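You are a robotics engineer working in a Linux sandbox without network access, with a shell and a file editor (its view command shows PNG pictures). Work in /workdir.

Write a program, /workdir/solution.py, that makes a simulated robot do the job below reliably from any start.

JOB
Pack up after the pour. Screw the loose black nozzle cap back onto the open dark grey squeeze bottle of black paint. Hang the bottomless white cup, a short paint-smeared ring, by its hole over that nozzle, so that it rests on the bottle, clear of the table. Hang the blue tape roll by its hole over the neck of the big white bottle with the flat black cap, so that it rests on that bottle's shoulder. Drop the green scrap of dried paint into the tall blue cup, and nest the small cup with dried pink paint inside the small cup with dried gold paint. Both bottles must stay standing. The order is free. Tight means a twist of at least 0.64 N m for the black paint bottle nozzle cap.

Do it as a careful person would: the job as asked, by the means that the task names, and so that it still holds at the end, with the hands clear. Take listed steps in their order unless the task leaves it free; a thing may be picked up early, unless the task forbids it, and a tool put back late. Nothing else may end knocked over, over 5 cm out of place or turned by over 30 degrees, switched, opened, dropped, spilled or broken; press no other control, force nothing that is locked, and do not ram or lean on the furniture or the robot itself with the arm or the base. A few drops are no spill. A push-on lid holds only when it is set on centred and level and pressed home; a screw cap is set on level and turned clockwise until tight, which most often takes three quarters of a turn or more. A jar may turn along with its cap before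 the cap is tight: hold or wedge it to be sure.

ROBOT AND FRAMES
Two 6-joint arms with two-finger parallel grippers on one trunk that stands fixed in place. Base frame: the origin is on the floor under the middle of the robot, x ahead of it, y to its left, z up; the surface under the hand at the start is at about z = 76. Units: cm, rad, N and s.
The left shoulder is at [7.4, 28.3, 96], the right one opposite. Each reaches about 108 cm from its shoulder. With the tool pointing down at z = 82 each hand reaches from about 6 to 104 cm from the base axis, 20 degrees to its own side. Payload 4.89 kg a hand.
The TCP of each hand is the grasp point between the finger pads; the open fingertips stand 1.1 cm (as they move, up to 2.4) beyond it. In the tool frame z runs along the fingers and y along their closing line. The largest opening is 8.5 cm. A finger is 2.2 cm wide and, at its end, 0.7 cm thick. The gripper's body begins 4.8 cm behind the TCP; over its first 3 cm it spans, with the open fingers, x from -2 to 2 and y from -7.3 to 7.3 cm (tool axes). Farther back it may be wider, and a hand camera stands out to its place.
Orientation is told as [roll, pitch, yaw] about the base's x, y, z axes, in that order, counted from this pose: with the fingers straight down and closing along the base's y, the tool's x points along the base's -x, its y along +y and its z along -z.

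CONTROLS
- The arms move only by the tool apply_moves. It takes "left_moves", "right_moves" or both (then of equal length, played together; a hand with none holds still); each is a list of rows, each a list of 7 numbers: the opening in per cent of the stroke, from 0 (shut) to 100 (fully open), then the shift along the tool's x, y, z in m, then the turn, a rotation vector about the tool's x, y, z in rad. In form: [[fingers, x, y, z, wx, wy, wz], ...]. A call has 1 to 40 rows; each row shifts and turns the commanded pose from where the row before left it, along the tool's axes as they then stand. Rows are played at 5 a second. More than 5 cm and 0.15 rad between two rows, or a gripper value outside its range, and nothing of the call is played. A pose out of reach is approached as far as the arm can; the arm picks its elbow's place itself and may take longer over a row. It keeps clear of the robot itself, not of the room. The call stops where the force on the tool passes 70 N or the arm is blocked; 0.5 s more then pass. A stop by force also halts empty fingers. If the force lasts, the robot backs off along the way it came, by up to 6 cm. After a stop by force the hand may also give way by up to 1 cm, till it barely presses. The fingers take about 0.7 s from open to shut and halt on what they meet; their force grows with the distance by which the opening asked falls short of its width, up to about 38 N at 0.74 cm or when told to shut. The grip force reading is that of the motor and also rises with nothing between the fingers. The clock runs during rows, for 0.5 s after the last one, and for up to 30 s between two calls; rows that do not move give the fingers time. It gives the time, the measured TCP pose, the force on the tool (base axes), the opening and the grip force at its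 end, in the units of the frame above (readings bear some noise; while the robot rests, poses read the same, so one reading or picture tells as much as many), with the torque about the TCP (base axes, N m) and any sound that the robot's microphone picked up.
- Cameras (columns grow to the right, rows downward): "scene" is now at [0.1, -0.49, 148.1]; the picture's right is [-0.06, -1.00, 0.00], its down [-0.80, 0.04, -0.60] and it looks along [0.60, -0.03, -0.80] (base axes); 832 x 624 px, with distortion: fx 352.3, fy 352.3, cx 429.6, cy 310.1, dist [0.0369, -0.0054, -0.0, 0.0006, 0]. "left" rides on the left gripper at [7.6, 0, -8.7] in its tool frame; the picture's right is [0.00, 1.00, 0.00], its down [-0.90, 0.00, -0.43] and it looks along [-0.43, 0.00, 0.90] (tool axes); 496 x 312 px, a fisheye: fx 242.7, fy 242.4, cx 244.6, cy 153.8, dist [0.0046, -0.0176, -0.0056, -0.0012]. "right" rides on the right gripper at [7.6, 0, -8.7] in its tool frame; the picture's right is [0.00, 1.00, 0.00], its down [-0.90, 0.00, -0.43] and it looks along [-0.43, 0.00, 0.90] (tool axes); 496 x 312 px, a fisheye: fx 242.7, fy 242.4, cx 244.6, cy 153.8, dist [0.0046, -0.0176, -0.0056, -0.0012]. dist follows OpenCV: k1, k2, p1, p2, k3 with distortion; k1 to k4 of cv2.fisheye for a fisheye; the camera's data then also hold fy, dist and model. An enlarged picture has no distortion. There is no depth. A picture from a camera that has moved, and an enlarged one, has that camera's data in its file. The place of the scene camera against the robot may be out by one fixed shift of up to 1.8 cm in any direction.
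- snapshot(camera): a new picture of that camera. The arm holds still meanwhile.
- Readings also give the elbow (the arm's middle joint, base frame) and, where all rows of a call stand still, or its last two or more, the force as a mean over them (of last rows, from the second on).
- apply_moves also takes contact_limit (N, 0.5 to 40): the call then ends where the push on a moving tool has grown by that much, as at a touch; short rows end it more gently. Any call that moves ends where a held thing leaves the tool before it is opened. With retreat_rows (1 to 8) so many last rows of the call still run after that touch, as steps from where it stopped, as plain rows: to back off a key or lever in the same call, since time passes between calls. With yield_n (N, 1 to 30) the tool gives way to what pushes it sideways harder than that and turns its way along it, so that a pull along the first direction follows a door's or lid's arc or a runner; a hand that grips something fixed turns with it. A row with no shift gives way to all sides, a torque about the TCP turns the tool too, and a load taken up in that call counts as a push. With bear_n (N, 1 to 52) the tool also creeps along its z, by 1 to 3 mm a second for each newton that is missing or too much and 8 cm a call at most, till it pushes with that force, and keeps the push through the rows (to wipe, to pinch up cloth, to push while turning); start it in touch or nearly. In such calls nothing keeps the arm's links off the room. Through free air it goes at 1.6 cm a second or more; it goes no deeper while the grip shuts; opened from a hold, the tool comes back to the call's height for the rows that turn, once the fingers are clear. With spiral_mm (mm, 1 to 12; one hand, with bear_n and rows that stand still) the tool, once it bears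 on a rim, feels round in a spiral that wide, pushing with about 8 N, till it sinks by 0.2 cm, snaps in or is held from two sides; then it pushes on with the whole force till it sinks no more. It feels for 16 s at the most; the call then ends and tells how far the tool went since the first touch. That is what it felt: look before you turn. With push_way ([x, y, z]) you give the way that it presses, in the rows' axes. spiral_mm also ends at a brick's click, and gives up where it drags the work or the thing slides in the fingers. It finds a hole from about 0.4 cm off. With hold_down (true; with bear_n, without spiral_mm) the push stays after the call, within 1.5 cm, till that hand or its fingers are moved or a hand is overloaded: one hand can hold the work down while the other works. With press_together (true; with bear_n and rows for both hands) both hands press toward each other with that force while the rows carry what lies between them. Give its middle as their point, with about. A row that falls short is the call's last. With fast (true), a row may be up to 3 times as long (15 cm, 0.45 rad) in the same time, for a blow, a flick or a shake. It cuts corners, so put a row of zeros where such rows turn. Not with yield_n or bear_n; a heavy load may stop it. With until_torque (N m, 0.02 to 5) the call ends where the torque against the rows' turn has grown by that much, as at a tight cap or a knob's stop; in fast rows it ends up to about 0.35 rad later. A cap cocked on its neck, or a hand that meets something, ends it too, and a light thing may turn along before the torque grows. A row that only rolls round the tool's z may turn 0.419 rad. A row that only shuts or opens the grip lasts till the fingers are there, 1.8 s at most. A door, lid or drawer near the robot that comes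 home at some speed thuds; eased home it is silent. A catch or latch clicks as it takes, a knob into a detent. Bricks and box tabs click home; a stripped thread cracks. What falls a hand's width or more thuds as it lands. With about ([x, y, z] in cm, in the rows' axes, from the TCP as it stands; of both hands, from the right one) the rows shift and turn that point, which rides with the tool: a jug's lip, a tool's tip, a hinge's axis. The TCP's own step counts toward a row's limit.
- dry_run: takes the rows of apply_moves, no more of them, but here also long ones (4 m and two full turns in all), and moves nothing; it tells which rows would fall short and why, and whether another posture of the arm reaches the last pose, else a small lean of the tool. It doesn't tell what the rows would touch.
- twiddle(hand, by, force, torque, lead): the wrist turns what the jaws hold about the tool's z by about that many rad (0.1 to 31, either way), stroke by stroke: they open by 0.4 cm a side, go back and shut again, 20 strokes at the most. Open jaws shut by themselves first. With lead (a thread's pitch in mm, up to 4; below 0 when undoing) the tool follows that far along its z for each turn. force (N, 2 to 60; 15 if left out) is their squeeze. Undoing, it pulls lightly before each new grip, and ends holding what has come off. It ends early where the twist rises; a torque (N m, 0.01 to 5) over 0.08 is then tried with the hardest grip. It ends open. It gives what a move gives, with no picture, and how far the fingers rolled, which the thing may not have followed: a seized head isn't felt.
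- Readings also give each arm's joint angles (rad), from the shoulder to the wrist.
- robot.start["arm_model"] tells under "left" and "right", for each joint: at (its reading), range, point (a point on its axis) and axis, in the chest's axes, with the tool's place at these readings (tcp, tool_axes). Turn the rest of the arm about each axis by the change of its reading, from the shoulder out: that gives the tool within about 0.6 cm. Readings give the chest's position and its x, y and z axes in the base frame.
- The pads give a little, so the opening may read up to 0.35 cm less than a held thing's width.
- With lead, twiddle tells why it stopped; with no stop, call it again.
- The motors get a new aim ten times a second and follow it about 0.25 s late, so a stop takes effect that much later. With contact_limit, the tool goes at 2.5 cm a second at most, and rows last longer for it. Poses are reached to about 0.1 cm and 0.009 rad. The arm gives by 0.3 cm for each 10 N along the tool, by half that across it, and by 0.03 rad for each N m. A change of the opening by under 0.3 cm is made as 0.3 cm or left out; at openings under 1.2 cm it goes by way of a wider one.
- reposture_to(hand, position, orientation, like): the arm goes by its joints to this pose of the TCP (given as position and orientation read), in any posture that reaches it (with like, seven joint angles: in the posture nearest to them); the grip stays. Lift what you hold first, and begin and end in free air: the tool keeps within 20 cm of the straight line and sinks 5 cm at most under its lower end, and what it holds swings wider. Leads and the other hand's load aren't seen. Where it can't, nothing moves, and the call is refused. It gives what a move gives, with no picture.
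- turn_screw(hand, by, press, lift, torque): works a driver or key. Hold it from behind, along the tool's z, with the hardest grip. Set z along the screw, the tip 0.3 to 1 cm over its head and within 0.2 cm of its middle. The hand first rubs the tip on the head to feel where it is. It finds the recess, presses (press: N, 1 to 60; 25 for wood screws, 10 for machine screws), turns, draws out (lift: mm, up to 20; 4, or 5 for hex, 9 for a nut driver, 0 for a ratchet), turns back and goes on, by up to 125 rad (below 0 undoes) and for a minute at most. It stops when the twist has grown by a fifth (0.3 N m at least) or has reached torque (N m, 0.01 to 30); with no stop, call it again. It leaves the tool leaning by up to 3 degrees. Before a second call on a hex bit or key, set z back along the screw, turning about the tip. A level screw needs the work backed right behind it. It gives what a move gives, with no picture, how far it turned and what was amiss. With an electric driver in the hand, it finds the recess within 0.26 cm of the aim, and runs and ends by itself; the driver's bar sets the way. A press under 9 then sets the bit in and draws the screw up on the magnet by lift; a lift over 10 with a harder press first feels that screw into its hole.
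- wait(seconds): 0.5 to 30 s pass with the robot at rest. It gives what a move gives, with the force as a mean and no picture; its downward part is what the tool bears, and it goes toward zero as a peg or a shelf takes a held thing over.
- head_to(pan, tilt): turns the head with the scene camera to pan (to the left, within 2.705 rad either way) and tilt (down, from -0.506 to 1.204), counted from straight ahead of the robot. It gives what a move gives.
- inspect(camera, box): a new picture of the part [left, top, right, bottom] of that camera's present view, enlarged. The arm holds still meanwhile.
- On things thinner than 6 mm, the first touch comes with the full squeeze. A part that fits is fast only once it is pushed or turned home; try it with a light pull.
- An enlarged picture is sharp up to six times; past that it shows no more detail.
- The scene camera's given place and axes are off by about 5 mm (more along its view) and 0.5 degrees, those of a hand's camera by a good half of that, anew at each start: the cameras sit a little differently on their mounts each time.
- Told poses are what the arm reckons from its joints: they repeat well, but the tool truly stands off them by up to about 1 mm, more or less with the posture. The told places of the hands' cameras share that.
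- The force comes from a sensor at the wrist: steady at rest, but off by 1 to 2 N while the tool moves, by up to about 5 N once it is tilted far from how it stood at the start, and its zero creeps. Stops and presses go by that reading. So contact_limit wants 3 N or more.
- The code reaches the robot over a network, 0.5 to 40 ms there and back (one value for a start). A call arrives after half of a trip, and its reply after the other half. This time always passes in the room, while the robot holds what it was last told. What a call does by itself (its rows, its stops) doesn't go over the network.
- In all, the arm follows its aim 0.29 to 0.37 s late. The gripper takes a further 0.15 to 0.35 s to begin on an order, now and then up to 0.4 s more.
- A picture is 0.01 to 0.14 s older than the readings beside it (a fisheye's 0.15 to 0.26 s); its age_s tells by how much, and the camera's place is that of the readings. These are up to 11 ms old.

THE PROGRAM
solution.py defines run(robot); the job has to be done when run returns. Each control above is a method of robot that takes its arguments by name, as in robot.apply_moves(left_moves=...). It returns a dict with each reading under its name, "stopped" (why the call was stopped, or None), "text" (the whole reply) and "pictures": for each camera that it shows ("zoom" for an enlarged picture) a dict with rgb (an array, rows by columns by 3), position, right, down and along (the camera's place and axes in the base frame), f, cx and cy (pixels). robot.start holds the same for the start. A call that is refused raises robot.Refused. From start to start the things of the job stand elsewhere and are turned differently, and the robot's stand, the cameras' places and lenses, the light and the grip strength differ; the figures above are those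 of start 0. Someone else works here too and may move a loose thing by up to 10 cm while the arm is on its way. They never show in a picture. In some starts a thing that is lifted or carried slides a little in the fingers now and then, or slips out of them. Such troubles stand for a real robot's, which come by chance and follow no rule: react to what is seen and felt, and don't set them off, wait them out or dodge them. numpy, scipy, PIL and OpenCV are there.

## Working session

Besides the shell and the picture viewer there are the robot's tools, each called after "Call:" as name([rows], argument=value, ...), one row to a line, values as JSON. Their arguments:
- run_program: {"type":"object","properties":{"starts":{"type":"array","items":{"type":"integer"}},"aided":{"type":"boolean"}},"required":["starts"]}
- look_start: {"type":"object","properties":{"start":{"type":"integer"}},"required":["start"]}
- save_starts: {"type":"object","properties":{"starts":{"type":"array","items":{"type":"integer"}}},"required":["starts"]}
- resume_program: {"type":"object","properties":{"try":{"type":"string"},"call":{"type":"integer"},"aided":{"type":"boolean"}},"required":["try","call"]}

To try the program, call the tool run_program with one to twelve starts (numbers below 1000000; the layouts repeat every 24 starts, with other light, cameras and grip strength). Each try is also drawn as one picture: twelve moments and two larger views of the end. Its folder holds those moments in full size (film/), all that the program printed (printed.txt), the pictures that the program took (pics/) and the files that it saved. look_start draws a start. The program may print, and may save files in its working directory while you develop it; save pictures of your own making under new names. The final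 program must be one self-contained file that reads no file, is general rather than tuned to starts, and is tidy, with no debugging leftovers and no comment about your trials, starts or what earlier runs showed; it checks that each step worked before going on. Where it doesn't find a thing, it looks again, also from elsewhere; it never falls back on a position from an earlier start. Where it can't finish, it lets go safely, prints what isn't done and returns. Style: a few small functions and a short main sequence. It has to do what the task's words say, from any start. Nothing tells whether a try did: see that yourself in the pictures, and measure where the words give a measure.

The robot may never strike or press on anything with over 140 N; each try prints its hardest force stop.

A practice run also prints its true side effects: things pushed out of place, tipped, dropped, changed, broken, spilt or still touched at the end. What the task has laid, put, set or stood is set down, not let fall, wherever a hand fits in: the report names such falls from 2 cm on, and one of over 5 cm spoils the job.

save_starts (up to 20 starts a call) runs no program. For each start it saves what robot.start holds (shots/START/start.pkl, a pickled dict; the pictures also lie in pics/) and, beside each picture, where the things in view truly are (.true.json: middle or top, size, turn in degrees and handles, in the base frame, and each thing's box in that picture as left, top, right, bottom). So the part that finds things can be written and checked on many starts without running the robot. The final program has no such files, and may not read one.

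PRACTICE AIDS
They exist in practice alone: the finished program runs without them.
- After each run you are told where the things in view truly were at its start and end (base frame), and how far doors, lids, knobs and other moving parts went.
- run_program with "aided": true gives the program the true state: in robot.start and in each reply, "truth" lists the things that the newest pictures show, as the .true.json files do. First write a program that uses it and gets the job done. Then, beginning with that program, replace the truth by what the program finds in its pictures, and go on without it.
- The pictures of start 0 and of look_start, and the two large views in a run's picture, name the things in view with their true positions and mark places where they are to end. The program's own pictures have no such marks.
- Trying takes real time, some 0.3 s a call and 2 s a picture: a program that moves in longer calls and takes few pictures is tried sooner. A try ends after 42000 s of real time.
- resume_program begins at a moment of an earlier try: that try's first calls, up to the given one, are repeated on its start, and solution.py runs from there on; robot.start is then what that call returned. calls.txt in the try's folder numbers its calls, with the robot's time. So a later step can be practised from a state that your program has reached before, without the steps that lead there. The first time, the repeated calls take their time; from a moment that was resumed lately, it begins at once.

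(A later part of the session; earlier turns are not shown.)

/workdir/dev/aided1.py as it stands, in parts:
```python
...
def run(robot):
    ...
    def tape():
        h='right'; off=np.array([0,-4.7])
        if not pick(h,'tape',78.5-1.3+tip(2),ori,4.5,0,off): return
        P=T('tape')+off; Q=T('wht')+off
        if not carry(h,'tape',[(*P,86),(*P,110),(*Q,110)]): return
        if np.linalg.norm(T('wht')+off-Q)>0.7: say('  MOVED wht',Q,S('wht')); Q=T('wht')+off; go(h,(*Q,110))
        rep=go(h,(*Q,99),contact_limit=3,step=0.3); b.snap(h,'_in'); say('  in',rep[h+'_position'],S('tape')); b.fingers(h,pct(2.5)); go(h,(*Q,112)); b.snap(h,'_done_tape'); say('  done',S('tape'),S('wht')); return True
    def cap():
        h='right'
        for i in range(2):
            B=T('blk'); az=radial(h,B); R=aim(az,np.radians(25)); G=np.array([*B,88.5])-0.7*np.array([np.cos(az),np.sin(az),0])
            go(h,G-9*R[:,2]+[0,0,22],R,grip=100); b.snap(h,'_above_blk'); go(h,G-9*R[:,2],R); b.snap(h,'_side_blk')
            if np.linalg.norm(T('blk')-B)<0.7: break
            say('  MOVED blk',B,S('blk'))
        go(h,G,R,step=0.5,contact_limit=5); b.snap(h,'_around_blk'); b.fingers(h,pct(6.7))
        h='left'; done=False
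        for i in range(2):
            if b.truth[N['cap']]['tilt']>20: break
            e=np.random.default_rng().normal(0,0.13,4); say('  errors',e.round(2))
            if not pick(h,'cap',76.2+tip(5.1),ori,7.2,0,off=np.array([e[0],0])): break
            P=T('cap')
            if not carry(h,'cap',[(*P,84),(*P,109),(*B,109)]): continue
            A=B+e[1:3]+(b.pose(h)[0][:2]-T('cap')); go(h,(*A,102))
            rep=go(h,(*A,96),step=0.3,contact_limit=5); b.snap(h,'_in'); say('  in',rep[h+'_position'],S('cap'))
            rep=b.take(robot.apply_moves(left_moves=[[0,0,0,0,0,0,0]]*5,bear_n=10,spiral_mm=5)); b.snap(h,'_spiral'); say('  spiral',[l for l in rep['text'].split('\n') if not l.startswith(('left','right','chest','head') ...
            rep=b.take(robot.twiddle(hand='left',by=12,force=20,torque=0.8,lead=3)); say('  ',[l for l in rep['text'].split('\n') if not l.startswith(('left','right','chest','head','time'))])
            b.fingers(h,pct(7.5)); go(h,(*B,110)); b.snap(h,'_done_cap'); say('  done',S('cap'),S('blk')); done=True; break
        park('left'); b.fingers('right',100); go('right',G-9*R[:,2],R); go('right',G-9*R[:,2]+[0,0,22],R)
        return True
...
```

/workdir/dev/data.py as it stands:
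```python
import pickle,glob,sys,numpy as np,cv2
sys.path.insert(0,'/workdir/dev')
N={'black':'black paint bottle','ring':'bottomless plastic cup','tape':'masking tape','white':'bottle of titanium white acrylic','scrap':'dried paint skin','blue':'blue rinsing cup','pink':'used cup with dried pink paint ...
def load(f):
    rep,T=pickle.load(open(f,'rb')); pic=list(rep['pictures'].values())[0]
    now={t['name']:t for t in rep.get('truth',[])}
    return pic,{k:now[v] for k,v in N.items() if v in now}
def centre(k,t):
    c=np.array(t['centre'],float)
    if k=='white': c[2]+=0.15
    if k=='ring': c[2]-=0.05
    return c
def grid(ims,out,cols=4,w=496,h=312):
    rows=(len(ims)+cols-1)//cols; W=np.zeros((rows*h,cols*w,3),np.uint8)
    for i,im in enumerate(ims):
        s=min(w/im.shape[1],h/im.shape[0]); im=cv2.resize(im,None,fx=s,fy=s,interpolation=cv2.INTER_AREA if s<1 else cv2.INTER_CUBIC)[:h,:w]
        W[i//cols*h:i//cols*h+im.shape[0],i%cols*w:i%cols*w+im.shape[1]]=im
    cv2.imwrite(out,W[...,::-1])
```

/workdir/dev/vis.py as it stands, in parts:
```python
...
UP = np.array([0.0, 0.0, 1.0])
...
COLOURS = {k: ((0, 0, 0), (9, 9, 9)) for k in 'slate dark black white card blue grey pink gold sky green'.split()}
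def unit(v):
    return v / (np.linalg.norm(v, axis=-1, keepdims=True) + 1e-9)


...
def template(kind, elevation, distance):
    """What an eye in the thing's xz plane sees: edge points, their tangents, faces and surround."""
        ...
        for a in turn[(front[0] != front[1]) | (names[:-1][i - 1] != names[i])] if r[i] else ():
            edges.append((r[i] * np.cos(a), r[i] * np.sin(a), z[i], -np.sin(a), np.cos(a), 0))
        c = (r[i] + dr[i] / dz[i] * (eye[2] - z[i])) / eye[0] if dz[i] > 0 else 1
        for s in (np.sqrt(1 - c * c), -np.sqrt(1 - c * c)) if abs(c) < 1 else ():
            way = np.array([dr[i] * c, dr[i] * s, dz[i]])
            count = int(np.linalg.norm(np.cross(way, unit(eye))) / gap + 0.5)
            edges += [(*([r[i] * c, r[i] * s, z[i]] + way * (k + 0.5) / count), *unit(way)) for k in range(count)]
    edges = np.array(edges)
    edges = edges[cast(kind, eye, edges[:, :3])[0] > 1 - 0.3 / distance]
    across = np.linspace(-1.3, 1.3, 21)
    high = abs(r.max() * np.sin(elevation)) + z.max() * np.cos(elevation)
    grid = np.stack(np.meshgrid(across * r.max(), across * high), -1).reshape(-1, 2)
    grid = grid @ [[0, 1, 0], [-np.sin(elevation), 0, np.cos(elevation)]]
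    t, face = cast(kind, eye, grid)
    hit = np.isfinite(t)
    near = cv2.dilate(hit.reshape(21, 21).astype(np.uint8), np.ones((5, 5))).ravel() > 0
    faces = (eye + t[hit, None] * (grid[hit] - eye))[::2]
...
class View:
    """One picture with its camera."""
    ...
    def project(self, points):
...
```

View /tmp/a.png

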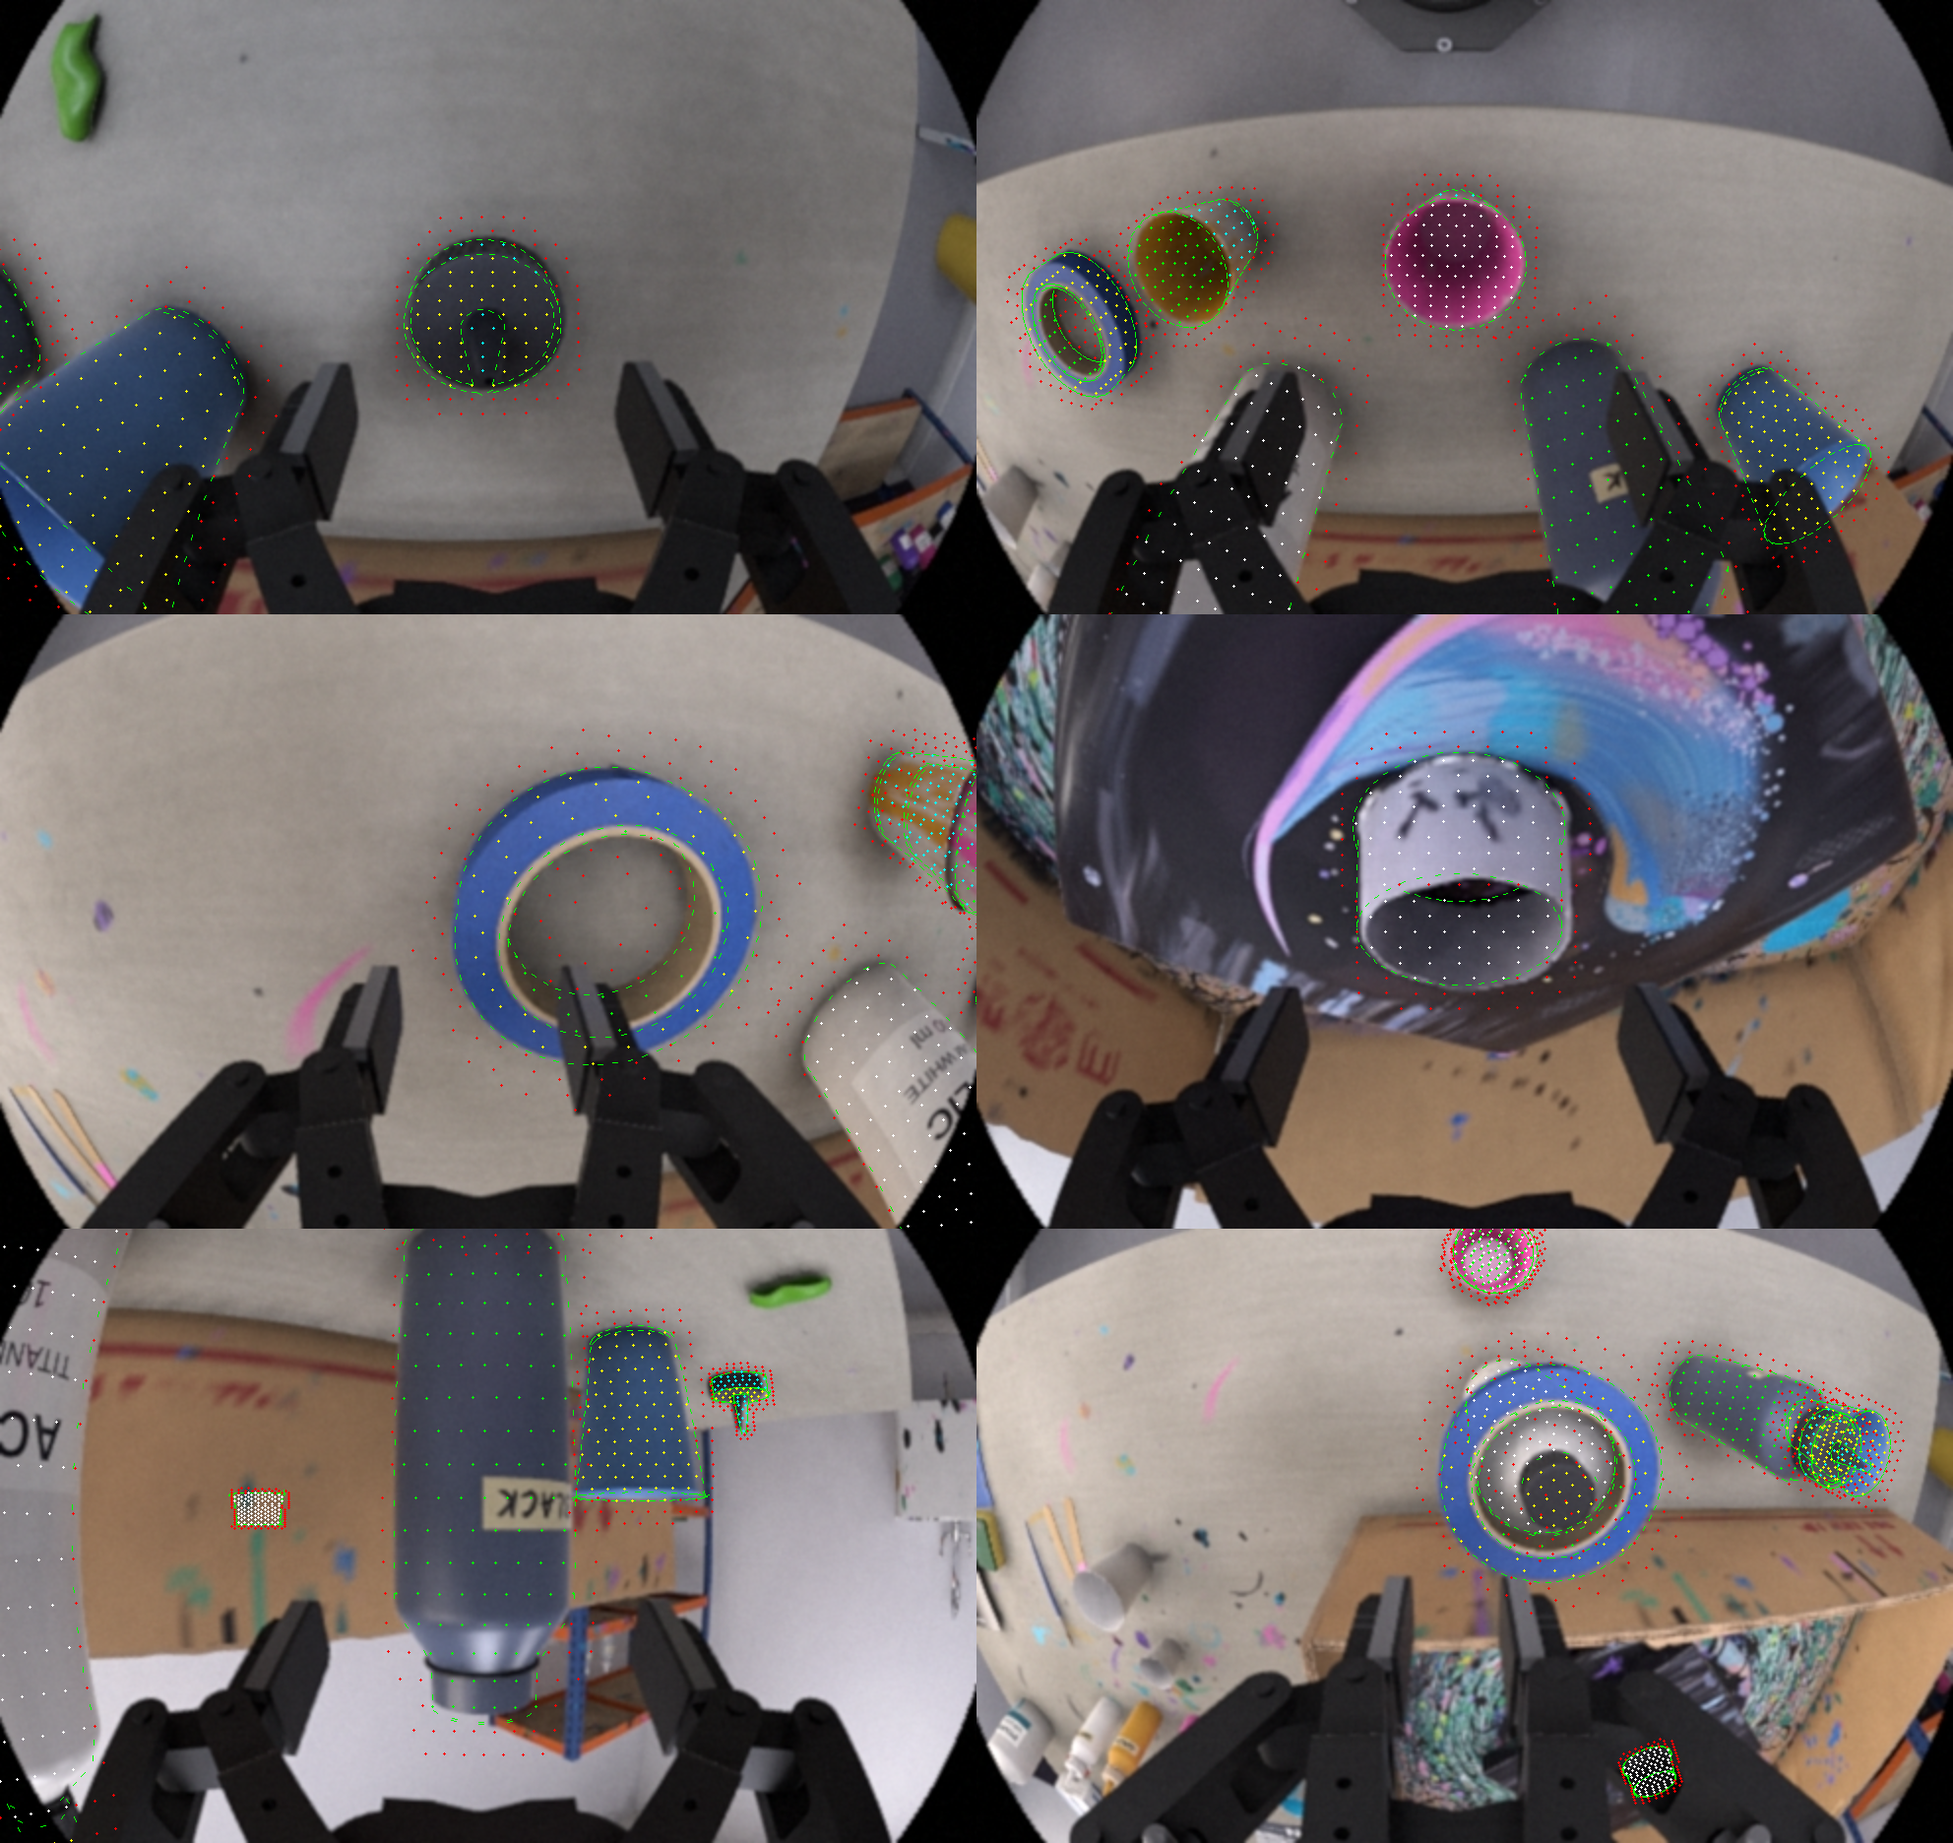

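```bash
cd /workdir; sed -i 's/> 1 - 0.3 \/ distance/> 1 - 0.03 \/ distance/; /if i else None$/d' dev/vis.py; cat > /tmp/c.py <<'E'
import sys,glob; sys.path.insert(0,'dev')
from data import *
from vis import *
from collections import defaultdict
def placed(v,k,c,a):
    e=v.place-c; d=np.linalg.norm(e); h=e@a; x=unit(e-h*a); F=np.array([x,np.cross(a,x),a])
    P,n,col=template(k,round(np.arcsin(h/d),1),round(d/5)*5); return np.array(v.project(c+P@F)).T,n,col
S=defaultdict(list); G=defaultdict(list)
for f in sorted(glob.glob('runs/01[01]_start*/r*.pkl')):
    tag=f.split('/')[-1][5:-4]
    if not any(t in tag for t in ('scene_first','far_','dz10','dz4','dz0','shut','carry','done_tape','done_cap','side_blk')): continue
    pic,T=load(f); v=View(pic); L=v.log
    F=np.dstack([L[...,0]-L[...,1],L[...,2]-L[...,1],L.mean(2)])
    valid=pic['rgb'].max(2)>8
    F[...,2]-=np.percentile(F[...,2][valid],75)
    sc='scene' in tag
    if sc: G['scene'].append(np.median(F[valid],0))
    else: G[tag.split('_')[-1]].append(np.median(F[valid],0))
    for k,t in T.items():
        if t['tilt']>5: continue
        if not sc and not (tag.endswith({'scrap':'skin','black':'blk'}.get(k,k)) and 'done' not in tag or (k,tag[-4:]) in (('gold','pink'),('blue','_cap'),('blue','skin'),('white','tape'))): continue
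        if k=='scrap':
            uv=np.array(v.project(centre(k,t)+np.array([[0,0,.3],[1,0,.3],[-1,0,.3]]))).T; col=np.full(3,list(COLOURS).index('green'))
            if sc: continue
        else:
            uv,n,col=placed(v,k,centre(k,t),UP); uv=uv[2*n:2*n+len(col)]
        ok=(uv[:,0]>40)&(uv[:,0]<L.shape[1]-40)&(uv[:,1]>1)&(uv[:,1]<(600 if sc else 215))
        if ok.mean()<.6: continue
        px=F[uv[ok,1].round().astype(int),uv[ok,0].round().astype(int)]
        for c in set(col[ok]): 
            if (col[ok]==c).sum()>2: S[(k,list(COLOURS)[c],'scene' if sc else 'hand')].append(px[col[ok]==c])
np.set_printoptions(precision=2,suppress=True,linewidth=200)
for k in sorted(S):
    M=np.array([np.median(p,0) for p in S[k]]); A=np.vstack(S[k])
    print(k,len(M),'med',np.median(M,0),'pic 2/98',np.percentile(M,2,0),np.percentile(M,98,0),'px 10/90',np.percentile(A,10,0),np.percentile(A,90,0))
for k in G: M=np.array(G[k]); print(k,np.median(M,0),M.min(0),M.max(0))
E
python /tmp/c.py
```

```text
('black', 'black', 'scene') 18 med [-0.07  0.2  -1.27] pic 2/98 [-0.12  0.15 -1.61] [-0.03  0.23 -0.59] px 10/90 [-0.12  0.11 -1.88] [-0.    0.25 -0.49]
('black', 'dark', 'scene') 1 med [-0.04  0.18 -0.81] pic 2/98 [-0.04  0.18 -0.81] [-0.04  0.18 -0.81] px 10/90 [-0.06  0.18 -1.1 ] [-0.01  0.19 -0.64]
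('black', 'slate', 'hand') 18 med [-0.05  0.17 -0.65] pic 2/98 [-0.1   0.11 -0.69] [-0.02  0.2  -0.61] px 10/90 [-0.1   0.03 -0.78] [ 0.02  0.21 -0.28]
('black', 'slate', 'scene') 18 med [-0.04  0.16 -0.65] pic 2/98 [-0.1   0.1  -0.73] [ 0.    0.18 -0.5 ] px 10/90 [-0.1  -0.05 -0.86] [ 0.04  0.21 -0.33]
('blue', 'sky', 'hand') 161 med [-0.42  0.41 -0.39] pic 2/98 [-0.47  0.23 -0.58] [-0.2   0.47 -0.23] px 10/90 [-0.47  0.14 -0.77] [-0.09  0.48 -0.09]
('blue', 'sky', 'scene') 18 med [-0.27  0.31 -0.58] pic 2/98 [-0.41  0.2  -0.64] [-0.16  0.37 -0.43] px 10/90 [-0.44  0.07 -0.74] [-0.04  0.43 -0.34]
('cap', 'black', 'hand') 143 med [ 0.    0.05 -0.95] pic 2/98 [-0.06 -0.06 -1.15] [ 0.05  0.12 -0.42] px 10/90 [-0.05 -0.05 -1.32] [ 0.04  0.12 -0.3 ]
('cap', 'black', 'scene') 17 med [ 0.    0.   -1.06] pic 2/98 [-0.04 -0.1  -1.37] [ 0.07  0.07 -0.2 ] px 10/90 [-0.04 -0.07 -1.44] [ 0.05  0.11 -0.27]
('cap', 'dark', 'hand') 143 med [-0.01  0.07 -0.83] pic 2/98 [-0.06  0.02 -1.02] [ 0.03  0.13 -0.44] px 10/90 [-0.05  0.01 -1.1 ] [ 0.03  0.11 -0.46]
('cap', 'dark', 'scene') 17 med [ 0.    0.07 -0.97] pic 2/98 [-0.04 -0.01 -1.05] [ 0.05  0.11 -0.86] px 10/90 [-0.05 -0.04 -1.3 ] [ 0.04  0.11 -0.57]
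('gold', 'gold', 'hand') 145 med [ 0.34 -0.78 -0.88] pic 2/98 [ 0.28 -0.93 -1.  ] [ 0.39 -0.09 -0.53] px 10/90 [ 0.16 -1.06 -1.18] [ 0.4  -0.09 -0.14]
('gold', 'gold', 'scene') 18 med [ 0.34 -0.9  -0.84] pic 2/98 [ 0.15 -1.02 -0.92] [ 0.39 -0.28 -0.45] px 10/90 [ 0.09 -1.09 -1.15] [ 0.39 -0.12 -0.18]
('gold', 'grey', 'hand') 145 med [ 0.08 -0.08 -0.45] pic 2/98 [ 0.02 -0.28 -0.62] [ 0.19 -0.03 -0.14] px 10/90 [ 0.02 -0.35 -0.76] [ 0.25 -0.02 -0.17]
('gold', 'grey', 'scene') 18 med [ 0.06 -0.07 -0.41] pic 2/98 [-0.02 -0.13 -0.52] [ 0.1  -0.03 -0.09] px 10/90 [ 0.   -0.17 -0.64] [ 0.13 -0.03 -0.17]
('pink', 'grey', 'hand') 127 med [ 0.11 -0.01 -0.11] pic 2/98 [ 0.02 -0.11 -0.32] [ 0.49  0.28 -0.01] px 10/90 [ 0.03 -0.09 -0.43] [0.45 0.25 0.06]
('pink', 'grey', 'scene') 18 med [ 0.11 -0.02 -0.39] pic 2/98 [-0.   -0.09 -0.51] [ 0.24  0.11 -0.11] px 10/90 [ 0.02 -0.07 -0.58] [ 0.35  0.17 -0.13]
('pink', 'pink', 'hand') 152 med [ 0.92  0.6  -0.92] pic 2/98 [ 0.71  0.44 -1.09] [ 0.96  0.65 -0.38] px 10/90 [ 0.53  0.3  -1.16] [ 1.05  0.68 -0.15]
('pink', 'pink', 'scene') 18 med [ 0.9   0.59 -0.51] pic 2/98 [ 0.4   0.19 -0.61] [ 0.95  0.65 -0.35] px 10/90 [ 0.18  0.05 -0.79] [ 1.01  0.67 -0.17]
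('ring', 'white', 'hand') 158 med [0.02 0.09 0.02] pic 2/98 [-0.03  0.03 -0.14] [0.06 0.15 0.13] px 10/90 [-0.03  0.04 -0.61] [0.06 0.15 0.31]
('ring', 'white', 'scene') 18 med [ 0.03  0.1  -0.09] pic 2/98 [-0.04  0.05 -0.24] [0.06 0.14 0.1 ] px 10/90 [-0.14  0.05 -0.66] [0.07 0.2  0.19]
('scrap', 'green', 'hand') 148 med [-0.34 -0.6  -0.38] pic 2/98 [-0.42 -0.73 -0.82] [-0.2  -0.32 -0.03] px 10/90 [-0.42 -0.84 -0.72] [-0.28 -0.41 -0.09]
('tape', 'blue', 'hand') 155 med [-0.3   0.48 -0.42] pic 2/98 [-0.36  0.37 -0.54] [-0.21  0.52 -0.29] px 10/90 [-0.38  0.15 -0.69] [-0.04  0.52 -0.26]
('tape', 'blue', 'scene') 18 med [-0.25  0.43 -0.39] pic 2/98 [-0.31 -0.04 -0.49] [ 0.03  0.46 -0.13] px 10/90 [-0.36 -0.06 -1.08] [ 0.05  0.51 -0.08]
('tape', 'card', 'hand') 155 med [ 0.1  -0.16 -0.34] pic 2/98 [ 0.01 -0.24 -0.56] [ 0.15  0.02 -0.15] px 10/90 [-0.1  -0.23 -0.78] [0.15 0.25 0.02]
('tape', 'card', 'scene') 18 med [ 0.06 -0.09 -0.55] pic 2/98 [-0.01 -0.21 -0.71] [ 0.14 -0.04 -0.25] px 10/90 [-0.24 -0.23 -0.86] [ 0.15  0.42 -0.06]
('white', 'dark', 'hand') 68 med [ 0.01  0.05 -0.88] pic 2/98 [-0.33 -0.01 -1.02] [ 0.07  0.47 -0.36] px 10/90 [-0.33 -0.12 -1.02] [ 0.1   0.48 -0.26]
('white', 'dark', 'scene') 18 med [ 0.02  0.04 -0.91] pic 2/98 [-0.04 -0.03 -1.07] [0.06 0.07 0.18] px 10/90 [-0.03 -0.03 -1.36] [0.11 0.08 0.26]
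('white', 'white', 'hand') 77 med [ 0.    0.   -0.29] pic 2/98 [-0.34 -0.06 -0.41] [0.05 0.5  0.29] px 10/90 [-0.36 -0.07 -0.48] [0.06 0.5  0.3 ]
('white', 'white', 'scene') 18 med [ 0.02 -0.   -0.05] pic 2/98 [-0.04 -0.06 -0.15] [0.06 0.01 0.08] px 10/90 [-0.02 -0.06 -0.36] [0.06 0.01 0.28]
scene [ 0.02  0.02 -0.29] [-0.05 -0.04 -0.33] [ 0.07  0.05 -0.24]
blk [ 0.02  0.   -0.24] [-0.03 -0.06 -0.31] [ 0.06  0.04 -0.21]
cap [ 0.02 -0.03 -0.19] [-0.03 -0.1  -0.29] [ 0.05  0.04 -0.11]
skin [ 0.02 -0.02 -0.19] [-0.03 -0.08 -0.37] [ 0.05  0.05 -0.08]
pink [ 0.03 -0.03 -0.19] [-0.03 -0.11 -0.26] [ 0.07  0.03 -0.13]
tape [ 0.03 -0.04 -0.11] [-0.03 -0.11 -0.26] [ 0.07  0.01 -0.06]
ring [ 0.05  0.03 -0.32] [-0.02 -0.05 -0.41] [ 0.09  0.14 -0.18]
```

```bash
cd /workdir; cat > dev/vis.py <<'E'
from functools import lru_cache

import cv2
import numpy as np
from scipy.optimize import least_squares
from scipy.spatial.transform import Rotation

TABLE = 76.0
UP = np.array([0.0, 0.0, 1.0])
RNG = np.random.default_rng(0)

# Outline of each round thing: radius, height, and the colour of the face that follows.
SHAPES = {
    'black': [(0, 0, 'slate'), (3.75, 0, 'slate'), (3.75, 16.4, 'slate'), (2.25, 18.75, 'slate'),
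              (2.25, 20.8, 'dark'), (2.05, 20.8, 'black'), (2.05, 15, 'black'), (0, 15, 'black')],
    'white': [(0, 0, 'white'), (4, 0, 'white'), (4, 20.2, 'white'), (3.7, 21.25, 'white'), (1.55, 23, 'white'),
              (1.7, 23.5, 'dark'), (1.7, 25.1, 'dark'), (0, 25.1, 'dark')],
    'cap': [(0, 1.2, 'dark'), (2.35, 1.2, 'black'), (2.35, 0, 'dark'), (2.55, 0, 'black'), (2.55, 1.4, 'dark'),
            (0.7, 1.45, 'black'), (0.25, 4.6, 'black'), (0, 4.6, 'black')],
    'ring': [(3.35, 0, 'lilac'), (3.15, 0.3, 'lilac'), (2.75, 3.75, 'lilac'), (3.1, 0.3, 'lilac'), (3.35, 0, 'lilac')],
    'tape': [(3.8, 0, 'card'), (4.1, 0, 'blue'), (5.55, 0, 'blue'), (5.55, 2.45, 'blue'), (4.1, 2.45, 'card'),
             (3.8, 2.45, 'card'), (3.8, 0, 'card')],
    'pink': [(0, 0, 'grey'), (2.2, 0, 'grey'), (3.1, 6.1, 'pink'), (2.15, 0.2, 'pink'), (0, 0.2, 'pink')],
    'gold': [(0, 0, 'grey'), (2.2, 0, 'grey'), (3.1, 6.1, 'gold'), (2.15, 0.2, 'gold'), (0, 0.2, 'gold')],
    'blue': [(0, 0, 'sky'), (3, 0, 'sky'), (4.4, 11, 'sky'), (2.95, 0.3, 'sky'), (0, 0.3, 'sky')],
}
# Middle and spread of each colour in log(red/green), log(blue/green) and log brightness.
COLOURS = {
    'slate': ((-0.05, 0.16, -0.65), (0.09, 0.09, 0.35)), 'dark': ((0, 0.06, -0.9), (0.09, 0.1, 0.4)),
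    'black': ((0, 0.06, -1.1), (0.1, 0.14, 0.5)), 'white': ((0.02, 0, -0.1), (0.08, 0.08, 0.4)),
    'lilac': ((0.02, 0.09, -0.05), (0.08, 0.08, 0.45)), 'card': ((0.1, -0.16, -0.4), (0.1, 0.12, 0.5)),
    'blue': ((-0.3, 0.46, -0.45), (0.12, 0.13, 0.6)), 'sky': ((-0.39, 0.39, -0.45), (0.14, 0.13, 0.5)),
    'grey': ((0.1, -0.05, -0.3), (0.25, 0.25, 0.5)), 'pink': ((0.85, 0.55, -0.7), (0.3, 0.22, 0.7)),
    'gold': ((0.34, -0.85, -0.8), (0.12, 0.35, 0.6)), 'green': ((-0.35, -0.6, -0.4), (0.13, 0.28, 0.6)),
}


def unit(v):
    return v / (np.linalg.norm(v, axis=-1, keepdims=True) + 1e-9)


def outline(kind):
    """Radii and heights of a thing's outline, counted from its middle."""
    r, z = np.array([point[:2] for point in SHAPES[kind]], float).T
    return r, z - z.max() / 2


def cast(kind, eye, targets):
    """Where the rays from eye to targets first meet the thing: share of the way, and face."""
    r, z = outline(kind)
    z = z + 1e-4 * np.arange(len(z))
    slope, ray = np.diff(r) / np.diff(z), (targets - eye)[:, :, None]
    base, rise = r[:-1] + slope * (eye[2] - z[:-1]), slope * ray[:, 2]
    a, b = ray[:, 0] ** 2 + ray[:, 1] ** 2 - rise ** 2, eye[0] * ray[:, 0] - base * rise
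    with np.errstate(invalid='ignore', divide='ignore'):
        t = (-b - np.sign(np.diff(z)) * np.sqrt(b * b - a * (eye[0] ** 2 - base ** 2))) / a
        share = (eye[2] + t * ray[:, 2] - z[:-1]) / np.diff(z)
        t = np.where((share >= 0) & (share <= 1) & (t > 0), t, np.inf)
    return t.min(1), t.argmin(1)


@lru_cache(maxsize=None)
def template(kind, elevation, distance):
    """What an eye in the thing's xz plane sees: points on edges, along them and on faces."""
    r, z = outline(kind)
    names = [point[2] for point in SHAPES[kind][:-1]]
    eye = distance * np.array([np.cos(elevation), 0, np.sin(elevation)])
    dr, dz, gap = np.diff(r), np.diff(z), np.hypot(r.max(), z.max()) / 10
    edges = []
    for i in range(len(dr)):
        turn = np.linspace(0, 2 * np.pi, int(2 * np.pi * r[i] / gap), endpoint=False)
        front = [dz[j] * (eye[0] * np.cos(turn) - r[i]) > dr[j] * (eye[2] - z[i]) for j in (i - 1, i)]
        for a in turn[(front[0] != front[1]) | (names[i - 1] != names[i])]:
            edges.append((r[i] * np.cos(a), r[i] * np.sin(a), z[i], -np.sin(a), np.cos(a), 0))
        c = (r[i] + dr[i] / dz[i] * (eye[2] - z[i])) / eye[0] if dz[i] > 0 else 1
        for s in (np.sqrt(1 - c * c), -np.sqrt(1 - c * c)) if abs(c) < 1 else ():
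            way = np.array([dr[i] * c, dr[i] * s, dz[i]])
            count = int(np.linalg.norm(np.cross(way, unit(eye))) / gap + 0.5)
            edges += [(*([r[i] * c, r[i] * s, z[i]] + way * (k + 0.5) / count), *unit(way)) for k in range(count)]
    edges = np.array(edges)
    edges = edges[cast(kind, eye, edges[:, :3])[0] > 1 - 0.03 / distance]
    across = np.linspace(-1, 1, 10)
    high = abs(r.max() * np.sin(elevation)) + z.max() * np.cos(elevation)
    grid = np.stack(np.meshgrid(across * r.max(), across * high), -1).reshape(-1, 2)
    grid = grid @ [[0, 1, 0], [-np.sin(elevation), 0, np.cos(elevation)]]
    t, face = cast(kind, eye, grid)
    hit = np.isfinite(t)
    points = np.vstack([edges[:, :3], edges[:, :3] + 0.1 * edges[:, 3:], eye + t[hit, None] * (grid[hit] - eye)])
    return points.astype(np.float32), len(edges), np.array([COLOURS[names[i]] for i in face[hit]], np.float32)


class View:
    """One picture with its camera, whose known error of place and axes is taken out."""

    def __init__(self, picture, error=np.zeros(6)):
        self.picture = picture
        axes = np.array([picture['right'], picture['down'], picture['along']], float).T
        self.place = picture['position'] + axes @ error[:3]
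        self.axes = axes @ Rotation.from_rotvec(error[3:]).as_matrix()
        self.log = np.log(picture['rgb'].astype(np.float32) + 15)
        red, green, blue = cv2.split(self.log)
        light = (red + green + blue) / 3
        self.colour = cv2.merge([red - green, blue - green, light - np.percentile(light, 78).astype(np.float32)])
        self.free = np.ones_like(light)
        self.maps = {}

    def project(self, points):
        p = self.picture
        x, y, z = np.moveaxis((points - self.place.astype(np.float32)) @ self.axes.astype(np.float32), -1, 0)
        k, off = [float(a) for a in p.get('dist', [0, 0, 0, 0])], np.hypot(x, y) + 1e-6
        if p.get('model') == 'fisheye':
            angle = np.arctan2(off, z)
            a = np.minimum(angle, 1.3) ** 2
            scale = angle * (1 + a * (k[0] + a * (k[1] + a * (k[2] + a * k[3])))) / off
        else:
            angle = off / np.maximum(z, 1e-3)
            a = np.minimum(angle, 1.7) ** 2
            scale = angle * (1 + a * (k[0] + a * k[1])) / off
        return p['f'] * scale * x + p['cx'], p.get('fy', p['f']) * scale * y + p['cy']

    def hide(self, points):
        """Leave out the part of the picture that a body with these corners covers."""
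        corners = np.clip(np.stack(self.project(points), -1), -5000, 5000).astype(np.int32)
        cv2.fillConvexPoly(self.free, cv2.convexHull(corners), 0)

    def edges(self, blur):
        """Each pixel's edge strength against its surround, as a vector at twice the edge's angle."""
        if blur not in self.maps:
            smooth = cv2.GaussianBlur(self.log, None, blur)
            gx, gy = cv2.Sobel(smooth, -1, 1, 0), cv2.Sobel(smooth, -1, 0, 1)
            xx, xy, yy = (gx * gx).sum(2), (gx * gy).sum(2), (gy * gy).sum(2)
            size = np.sqrt(xx + yy) + 1e-6
            norm = size * (cv2.dilate(size, np.ones((4 * blur + 1,) * 2)) + FLOOR / blur)
            self.maps[blur] = cv2.merge([(yy - xx) / norm, -2 * xy / norm])
        return self.maps[blur]

    def score(self, kind, poses, slack):
        """How well poses (middle and axis), each good to slack cm, match the edges and colours."""
        middle, axis = poses[:, :3], poses[:, 3:]
        way, distance = unit(self.place - middle), np.linalg.norm(self.place - middle, axis=1)
        rise = np.clip((way * axis).sum(1), -1, 1)
        side = unit(np.cross(axis, way + 1e-6))
        frames = np.stack([np.cross(side, axis), side, axis], 1).astype(np.float32)
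        keys = np.round(np.arcsin(rise) * 15.2) + 1j * np.round(np.log(distance + 1) * 5)
        edges = self.edges(int(2 ** np.clip(np.round(np.log2(BL * slack * self.picture['f'] / distance.min())), 0, 3)))
        scores = np.zeros(len(poses))
        for key in np.unique(keys):
            points, n, colours = template(kind, key.real / 15.4, np.exp(key.imag / 5) - 1)
            rows = np.flatnonzero(keys == key)
            u, v = self.project(middle[rows, None].astype(np.float32) + points @ frames[rows])
            du, dv = u[:, n:2 * n] - u[:, :n], v[:, n:2 * n] - v[:, :n]
            free = cv2.remap(self.free, u, v, cv2.INTER_NEAREST)
            field = cv2.remap(edges, u[:, :n], v[:, :n], cv2.INTER_LINEAR)
            edge = (field[..., 0] * (du * du - dv * dv) + field[..., 1] * 2 * du * dv) / (du * du + dv * dv + 1e-9)
            miss = (cv2.remap(self.colour, u[:, 2 * n:], v[:, 2 * n:], cv2.INTER_NEAREST) - colours[:, 0]) / colours[:, 1]
            colour = np.exp(-0.5 * (miss * miss).sum(2))
            edge, colour = [(a * b).sum(1) / (0.75 * b + 0.25).sum(1)
                            for a, b in ((edge, free[:, :n]), (colour, free[:, 2 * n:]))]
            scores[rows] = edge * np.minimum(colour + 0.05, 0.6) / 0.6
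        return scores

    def refine(self, kind, pose, spread):
        """Best pose near the given one and its score; spread's rows are the shifts and turns allowed."""
        twist, size = np.zeros(6), np.array([1, 1, 1, 3, 3, 3])
        for _ in range(25):
            slack = np.linalg.norm(spread * size)
            twists = twist + RNG.standard_normal((70, len(spread))) @ spread
            twists[0] = twist
            poses = np.hstack([pose[:3] + twists[:, :3], Rotation.from_rotvec(twists[:, 3:]).apply(pose[3:])])
            scores = self.score(kind, poses, slack)
            best = np.argsort(-scores)[:10]
            twist, spread = twists[best].mean(0), (twists[best] - twist) / 3
            if slack < 0.04:
                break
        return poses[best[0]], scores[best[0]]

FLOOR=0.5; BL=0.4

def rests(kind, level, fallen=False):
    """Poses in which a thing can rest at the origin of a surface at this level."""
    r, z = outline(kind)
    tilts = [0] + ({'cap': [127], 'ring': [100, 180], 'pink': [82, 180]}.get(kind, []) if fallen else [])
    poses = []
    for tilt in np.radians(tilts):
        height = level + (r * np.sin(tilt) - z * np.cos(tilt)).max()
        for a in np.linspace(0, 2 * np.pi, 18 if np.sin(tilt) > 0.1 else 1, endpoint=False):
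            poses.append([0, 0, height, np.sin(tilt) * np.cos(a), np.sin(tilt) * np.sin(a), np.cos(tilt)])
    return np.array(poses)


def search(view, kind, low, high, poses):
    """Best match for a thing in one of the poses, between two corners of the floor plan."""
    step = outline(kind)[0].max() / 3
    x, y = np.meshgrid(*[np.arange(a, b + step, step) for a, b in zip(low, high)])
    poses = (np.c_[x.ravel(), y.ravel(), np.zeros((x.size, 4))][:, None] + poses).reshape(-1, 6)
    scores = np.concatenate([view.score(kind, part, step) for part in np.array_split(poses, len(poses) // 4000 + 1)])
    found = []
    while len(found) < 4 and scores.max() > 0.6 * max([s for _, s in found] + [0]) * 0.7:
        pose = poses[scores.argmax()]
        found.append(view.refine(kind, pose, np.diag([step / 2, step / 2, 0, 0, 0, 0.2])))
        scores[np.linalg.norm((poses - pose) * [1, 1, 1, 3, 3, 3], axis=1) < 2.5] = 0
    return found
E
cat > /tmp/t1.py <<'E'
import sys,glob,time,json; sys.path.insert(0,'dev')
from data import *
import vis
from vis import *
from collections import defaultdict
np.set_printoptions(precision=2,suppress=True,linewidth=200)
R=defaultdict(list); t0=time.time()
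for f in sorted(glob.glob('runs/01[01]_start*/r*scene_first.pkl')):
    pic,T=load(f); v=View(pic)
    if 'cap' not in T: T['cap']={'centre':np.array(T['black']['centre'])+[-1,28,-8.1]}
    bx=T['black']['centre'][0]+12.1
    for k in SHAPES:
        c=centre(k,T[k])
        lo,hi,lev=((bx+5,-45),(bx+55,45),84.9) if k=='ring' else ((10,-60),(bx,60),76)
        fo=search(v,k,lo,hi,rests(k,lev))
        p,s=max(fo,key=lambda a:a[1])
        # best false
        v2=View(pic); r,z=outline(k); v2.hide(p[:3]+np.array([[a*r.max()*.8,b*r.max()*.8,zz] for a in(-1,1) for b in(-1,1) for zz in(z.min(),z.max())]))
        p2,s2=max(search(v2,k,lo,hi,rests(k,lev)),key=lambda a:a[1])
        R[k].append((*(p[:2]-c[:2]),s,s2,*(p2[:2]-c[:2])))
print(time.time()-t0)
E0=np.median([np.array(R[k])[:,:2] for k in R if k!='ring'],0)
for k in R:
    A=np.array(R[k]); print(k,'err',np.abs(A[:,:2]).max(0),'rel mean',(A[:,:2]-E0).mean(0),'max',np.abs(A[:,:2]-E0).max(0),'score',np.percentile(A[:,2],[0,50,100]),'false',np.percentile(A[:,3],[50,100]),A[A[:,3].argmax(),4:])
E
OMP_NUM_THREADS=1 python /tmp/t1.py
```

```text
39.71403670310974
black err [3.82 1.37] rel mean [0.17 0.02] max [0.46 0.31] score [0.48 0.56 0.62] false [0.12 0.2 ] [ 0.31 -0.29]
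white err [4.36 1.3 ] rel mean [ 0.05 -0.18] max [0.95 0.57] score [0.44 0.52 0.56] false [0.17 0.3 ] [-1.02 -0.46]
cap err [3.08 2.11] rel mean [0.05 0.31] max [0.73 1.09] score [0.56 0.6  0.64] false [0.22 0.42] [ -0.48 -28.22]
ring err [7.14 1.94] rel mean [1.41 0.14] max [6.52 0.9 ] score [0.16 0.49 0.54] false [0.16 0.41] [1.31 0.23]
tape err [3.92 1.25] rel mean [-0.1  -0.19] max [0.67 0.67] score [0.57 0.6  0.62] false [0.32 0.35] [-0.07 -0.56]
pink err [3.2  1.39] rel mean [-0.06  0.03] max [0.29 0.16] score [0.47 0.54 0.57] false [0.25 0.34] [ 7.18 32.95]
gold err [3.41 1.15] rel mean [-0.12 -0.15] max [0.46 0.4 ] score [0.47 0.54 0.64] false [0.23 0.32] [ 6.88 48.33]
blue err [3.4  1.64] rel mean [0.12 0.22] max [0.6  0.87] score [0.51 0.54 0.58] false [0.14 0.17] [-0.09 -0.4 ]
```

```bash
cd /workdir; python - <<'E'
s=open('dev/vis.py').read()
s=s.replace("""            colour = np.exp(-0.5 * (miss * miss).sum(2))
            edge, colour = [(a * b).sum(1) / (0.75 * b + 0.25).sum(1)
                            for a, b in ((edge, free[:, :n]), (colour, free[:, 2 * n:]))]
            scores[rows] = edge * np.minimum(colour + 0.05, 0.6) / 0.6
""","""            edge = (edge * free[:, :n]).sum(1) / (0.75 * free[:, :n] + 0.25).sum(1)
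            miss = (np.minimum((miss * miss).sum(2), 8) * free[:, 2 * n:]).sum(1) + 8
            scores[rows] = edge * np.exp(-np.maximum(miss / (free[:, 2 * n:].sum(1) + 1) - MC, 0) / 2)
""").replace("FLOOR=0.5; BL=0.4","FLOOR=0.5; BL=0.4; MC=2.5")
i=s.index("def search")
s=s[:i]+'''def search(view, kind, low, high, poses):
    """Best match for a thing in one of the poses, between two corners of the floor plan."""
    step = outline(kind)[0].max() / 3
    x, y = np.meshgrid(*[np.arange(a, b + step, step) for a, b in zip(low, high)])
    poses = (np.c_[x.ravel(), y.ravel(), np.zeros((x.size, 4))][:, None] + poses).reshape(-1, 6)
    scores = np.concatenate([view.score(kind, part, step) for part in np.array_split(poses, len(poses) // 4000 + 1)])
    poses = np.repeat(poses[np.argsort(-scores)[:150]], 10, 0)
    poses[:, :2] += RNG.uniform(-step / 2, step / 2, (len(poses), 2))
    scores, found = view.score(kind, poses, step / 3), []
    for _ in range(3):
        pose = poses[scores.argmax()]
        found.append(view.refine(kind, pose, np.diag([step / 3, step / 3, 0, 0, 0, 0.15])))
        scores[np.linalg.norm((poses - pose) * [1, 1, 1, 3, 3, 3], axis=1) < 2] = 0
        if scores.max() < found[0][1] / 3:
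            break
    return found


def reach_of_tips(width):
    """How far the fingertips stand beyond the TCP at this opening."""
    return np.sqrt(32.5 - (width / 2 - 0.6) ** 2) - 3.28


def hand_blocks(width):
    """The hand as blocks in its own axes, each from one corner to the other; the fingers come first."""
    y, z = width / 2, reach_of_tips(width)
    finger = [((-1.1, y, z - 3.75), (1.1, y + 1.4, z)), ((-1.4, y - 0.3, z - 5.5), (1.4, y + 3.3, z - 3.75)),
              ((-2, 0, -7.8), (2, max(y + 3.1, 6), -4.8))]
    body = [((-3.75, -3.75, -24), (3.75, 3.75, -7.8)), ((-5.5, -2.5, -11.5), (3.75, 2.5, -7.5)),
            ((3.75, -2, -11.7), (9.7, 2, -8.5))]
    return np.vstack([finger, np.array(finger) * [1, -1, 1], body])


def lattice(block, gap=99):
    """Points that fill a block, its corners among them."""
    return np.stack(np.meshgrid(*[np.linspace(a, b, int(abs(b - a) / gap) + 2) for a, b in block.T]), -1).reshape(-1, 3)
'''
open('dev/vis.py','w').write(s)
E
cat >> dev/data.py <<'E'
def tool_of(pic):
    C=np.array([pic['right'],pic['down'],pic['along']]).T
    M=np.array([[0,1,0],[-.9015,0,-.4327],[-.4327,0,.9015]]).T
    R=C@M.T; return pic['position']-R@[7.6,0,-8.7],R
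OPEN={'cap':(7.2,5.08),'skin':(6.6,4.2),'pink':(8.5,5.95),'tape':(4.5,1.95),'ring':(8.5,5.75),'blk':(8.5,8.5)}
def hand_view(f,err=np.zeros(6)):
    import vis
    pic,T=load(f); v=vis.View(pic,err); tag=f.split('/')[-1][5:-4]; p,R=tool_of(pic)
    w=OPEN.get(tag.split('_')[-1],(6,6))[int('shut' in tag or 'carry' in tag)]
    if 'done' in tag: w={'cap':7.5,'skin':5.2,'pink':7.5,'tape':2.5,'ring':8.5}[tag.split('_')[-1]]
    for b in vis.hand_blocks(w)[:6]: v.hide(p+vis.lattice(b)@R.T)
    return v,T,p,R
E
cat > /tmp/t2.py <<'E'
import sys,glob,time,json; sys.path.insert(0,'dev')
from data import *
import vis
from vis import *
from collections import defaultdict
np.set_printoptions(precision=2,suppress=True,linewidth=200)
R=defaultdict(list); t0=time.time(); ims=[]
for f in sorted(glob.glob('runs/01[01]_start*/r*.pkl')):
    tag=f.split('/')[-1][5:-4].split('_')
    if tag[0]=='scene' or tag[1] not in('far','dz10','dz4','dz0','side','around'): continue
    k={'blk':'black'}.get(tag[2],tag[2])
    if k=='skin': continue
    v,T,p,Rt=hand_view(f)
    if k not in T or T[k]['tilt']>5: continue
    c=centre(k,T[k]); o=c[:2]+RNG.uniform(-8,8,2); lev=84.9 if k=='ring' else 76
    if np.linalg.norm(c[:2]-p[:2])>4 and tag[1].startswith('dz') and k!='tape': tag[1]='moved'
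    p,s=max(search(v,k,o-12,o+12,rests(k,lev)),key=lambda a:a[1])
    if len(ims)<8 and 'start9' in f and tag[1] in('dz0','side'): ims.append((v.picture['rgb']*(.5+.5*v.free[...,None])+60*(1-v.free[...,None])*[1,0,0]).astype(np.uint8))
    r,z=outline(k); v.hide(p[:3]+np.array([[a*r.max()*1.1,b*r.max()*1.1,zz] for a in(-1,1) for b in(-1,1) for zz in(z.min(),z.max())]))
    p2,s2=max(search(v,k,o-12,o+12,rests(k,lev)),key=lambda a:a[1])
    R[k,tag[1]].append((*(p[:2]-c[:2]),s,s2))
    if np.linalg.norm(p[:2]-c[:2])>1.2: print(f,p[:2]-c[:2],s,s2)
print(time.time()-t0)
for k in sorted(R):
    A=np.array(R[k]); print(k,len(A),'mean',A[:,:2].mean(0),'sd',A[:,:2].std(0),'score',np.percentile(A[:,2],[0,50,100]),'false',np.percentile(A[:,3],[50,100]))
grid(ims,'/tmp/a.png',3)
E
export OMP_NUM_THREADS=1; python /tmp/t1.py > /tmp/o1 & python /tmp/t2.py; wait; cat /tmp/o1
```

```text
40.495630979537964
black err [3.82 1.38] rel mean [0.15 0.03] max [0.37 0.3 ] score [0.48 0.57 0.62] false [0.33 0.48] [1.34 0.37]
white err [4.34 1.3 ] rel mean [ 0.03 -0.19] max [0.81 0.56] score [0.44 0.52 0.56] false [0.46 0.51] [1.23 0.23]
cap err [3.07 2.11] rel mean [0.03 0.3 ] max [0.74 1.07] score [0.56 0.6  0.64] false [0.43 0.46] [ -0.21 -28.44]
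ring err [7.12 1.94] rel mean [1.1  0.09] max [3.59 0.89] score [0.45 0.49 0.54] false [0.32 0.38] [ 1.14 -0.92]
tape err [3.87 1.25] rel mean [-0.12 -0.21] max [0.63 0.72] score [0.57 0.6  0.63] false [0.47 0.5 ] [-0.39  0.67]
pink err [3.2  1.39] rel mean [-0.06  0.02] max [0.34 0.16] score [0.51 0.54 0.57] false [0.36 0.43] [ 0.04 -0.36]
gold err [3.41 1.15] rel mean [-0.12 -0.17] max [0.46 0.41] score [0.47 0.54 0.63] false [0.27 0.45] [-0.41 -0.19]
blue err [3.54 1.75] rel mean [0.1  0.23] max [0.68 0.95] score [0.43 0.56 0.58] false [0.3  0.42] [-0.09 -0.37]Traceback (most recent call last):
  File "/tmp/t2.py", line 17, in <module>
    p,s=max(search(v,k,o-12,o+12,rests(k,lev)),key=lambda a:a[1])
            ~~~~~~^^^^^^^^^^^^^^^^^^^^^^^^^^^^
  File "/workdir/dev/vis.py", line 195, in search
    scores = np.concatenate([view.score(kind, part, step) for part in np.array_split(poses, len(poses) // 4000 + 1)])
                             ~~~~~~~~~~^^^^^^^^^^^^^^^^^^
  File "/workdir/dev/vis.py", line 155, in score
    miss = (cv2.remap(self.colour, u[:, 2 * n:], v[:, 2 * n:], cv2.INTER_NEAREST) - colours[:, 0]) / colours[:, 1]
            ~~~~~~~~~^^^^^^^^^^^^^^^^^^^^^^^^^^^^^^^^^^^^^^^^^^^^^^^^^^^^^^^^^^^^
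cv2.error: OpenCV(4.12.0) /io/opencv/modules/imgproc/src/imgwarp.cpp:1703: error: (-215:Assertion failed) !_map1.empty() in function 'remap'
```

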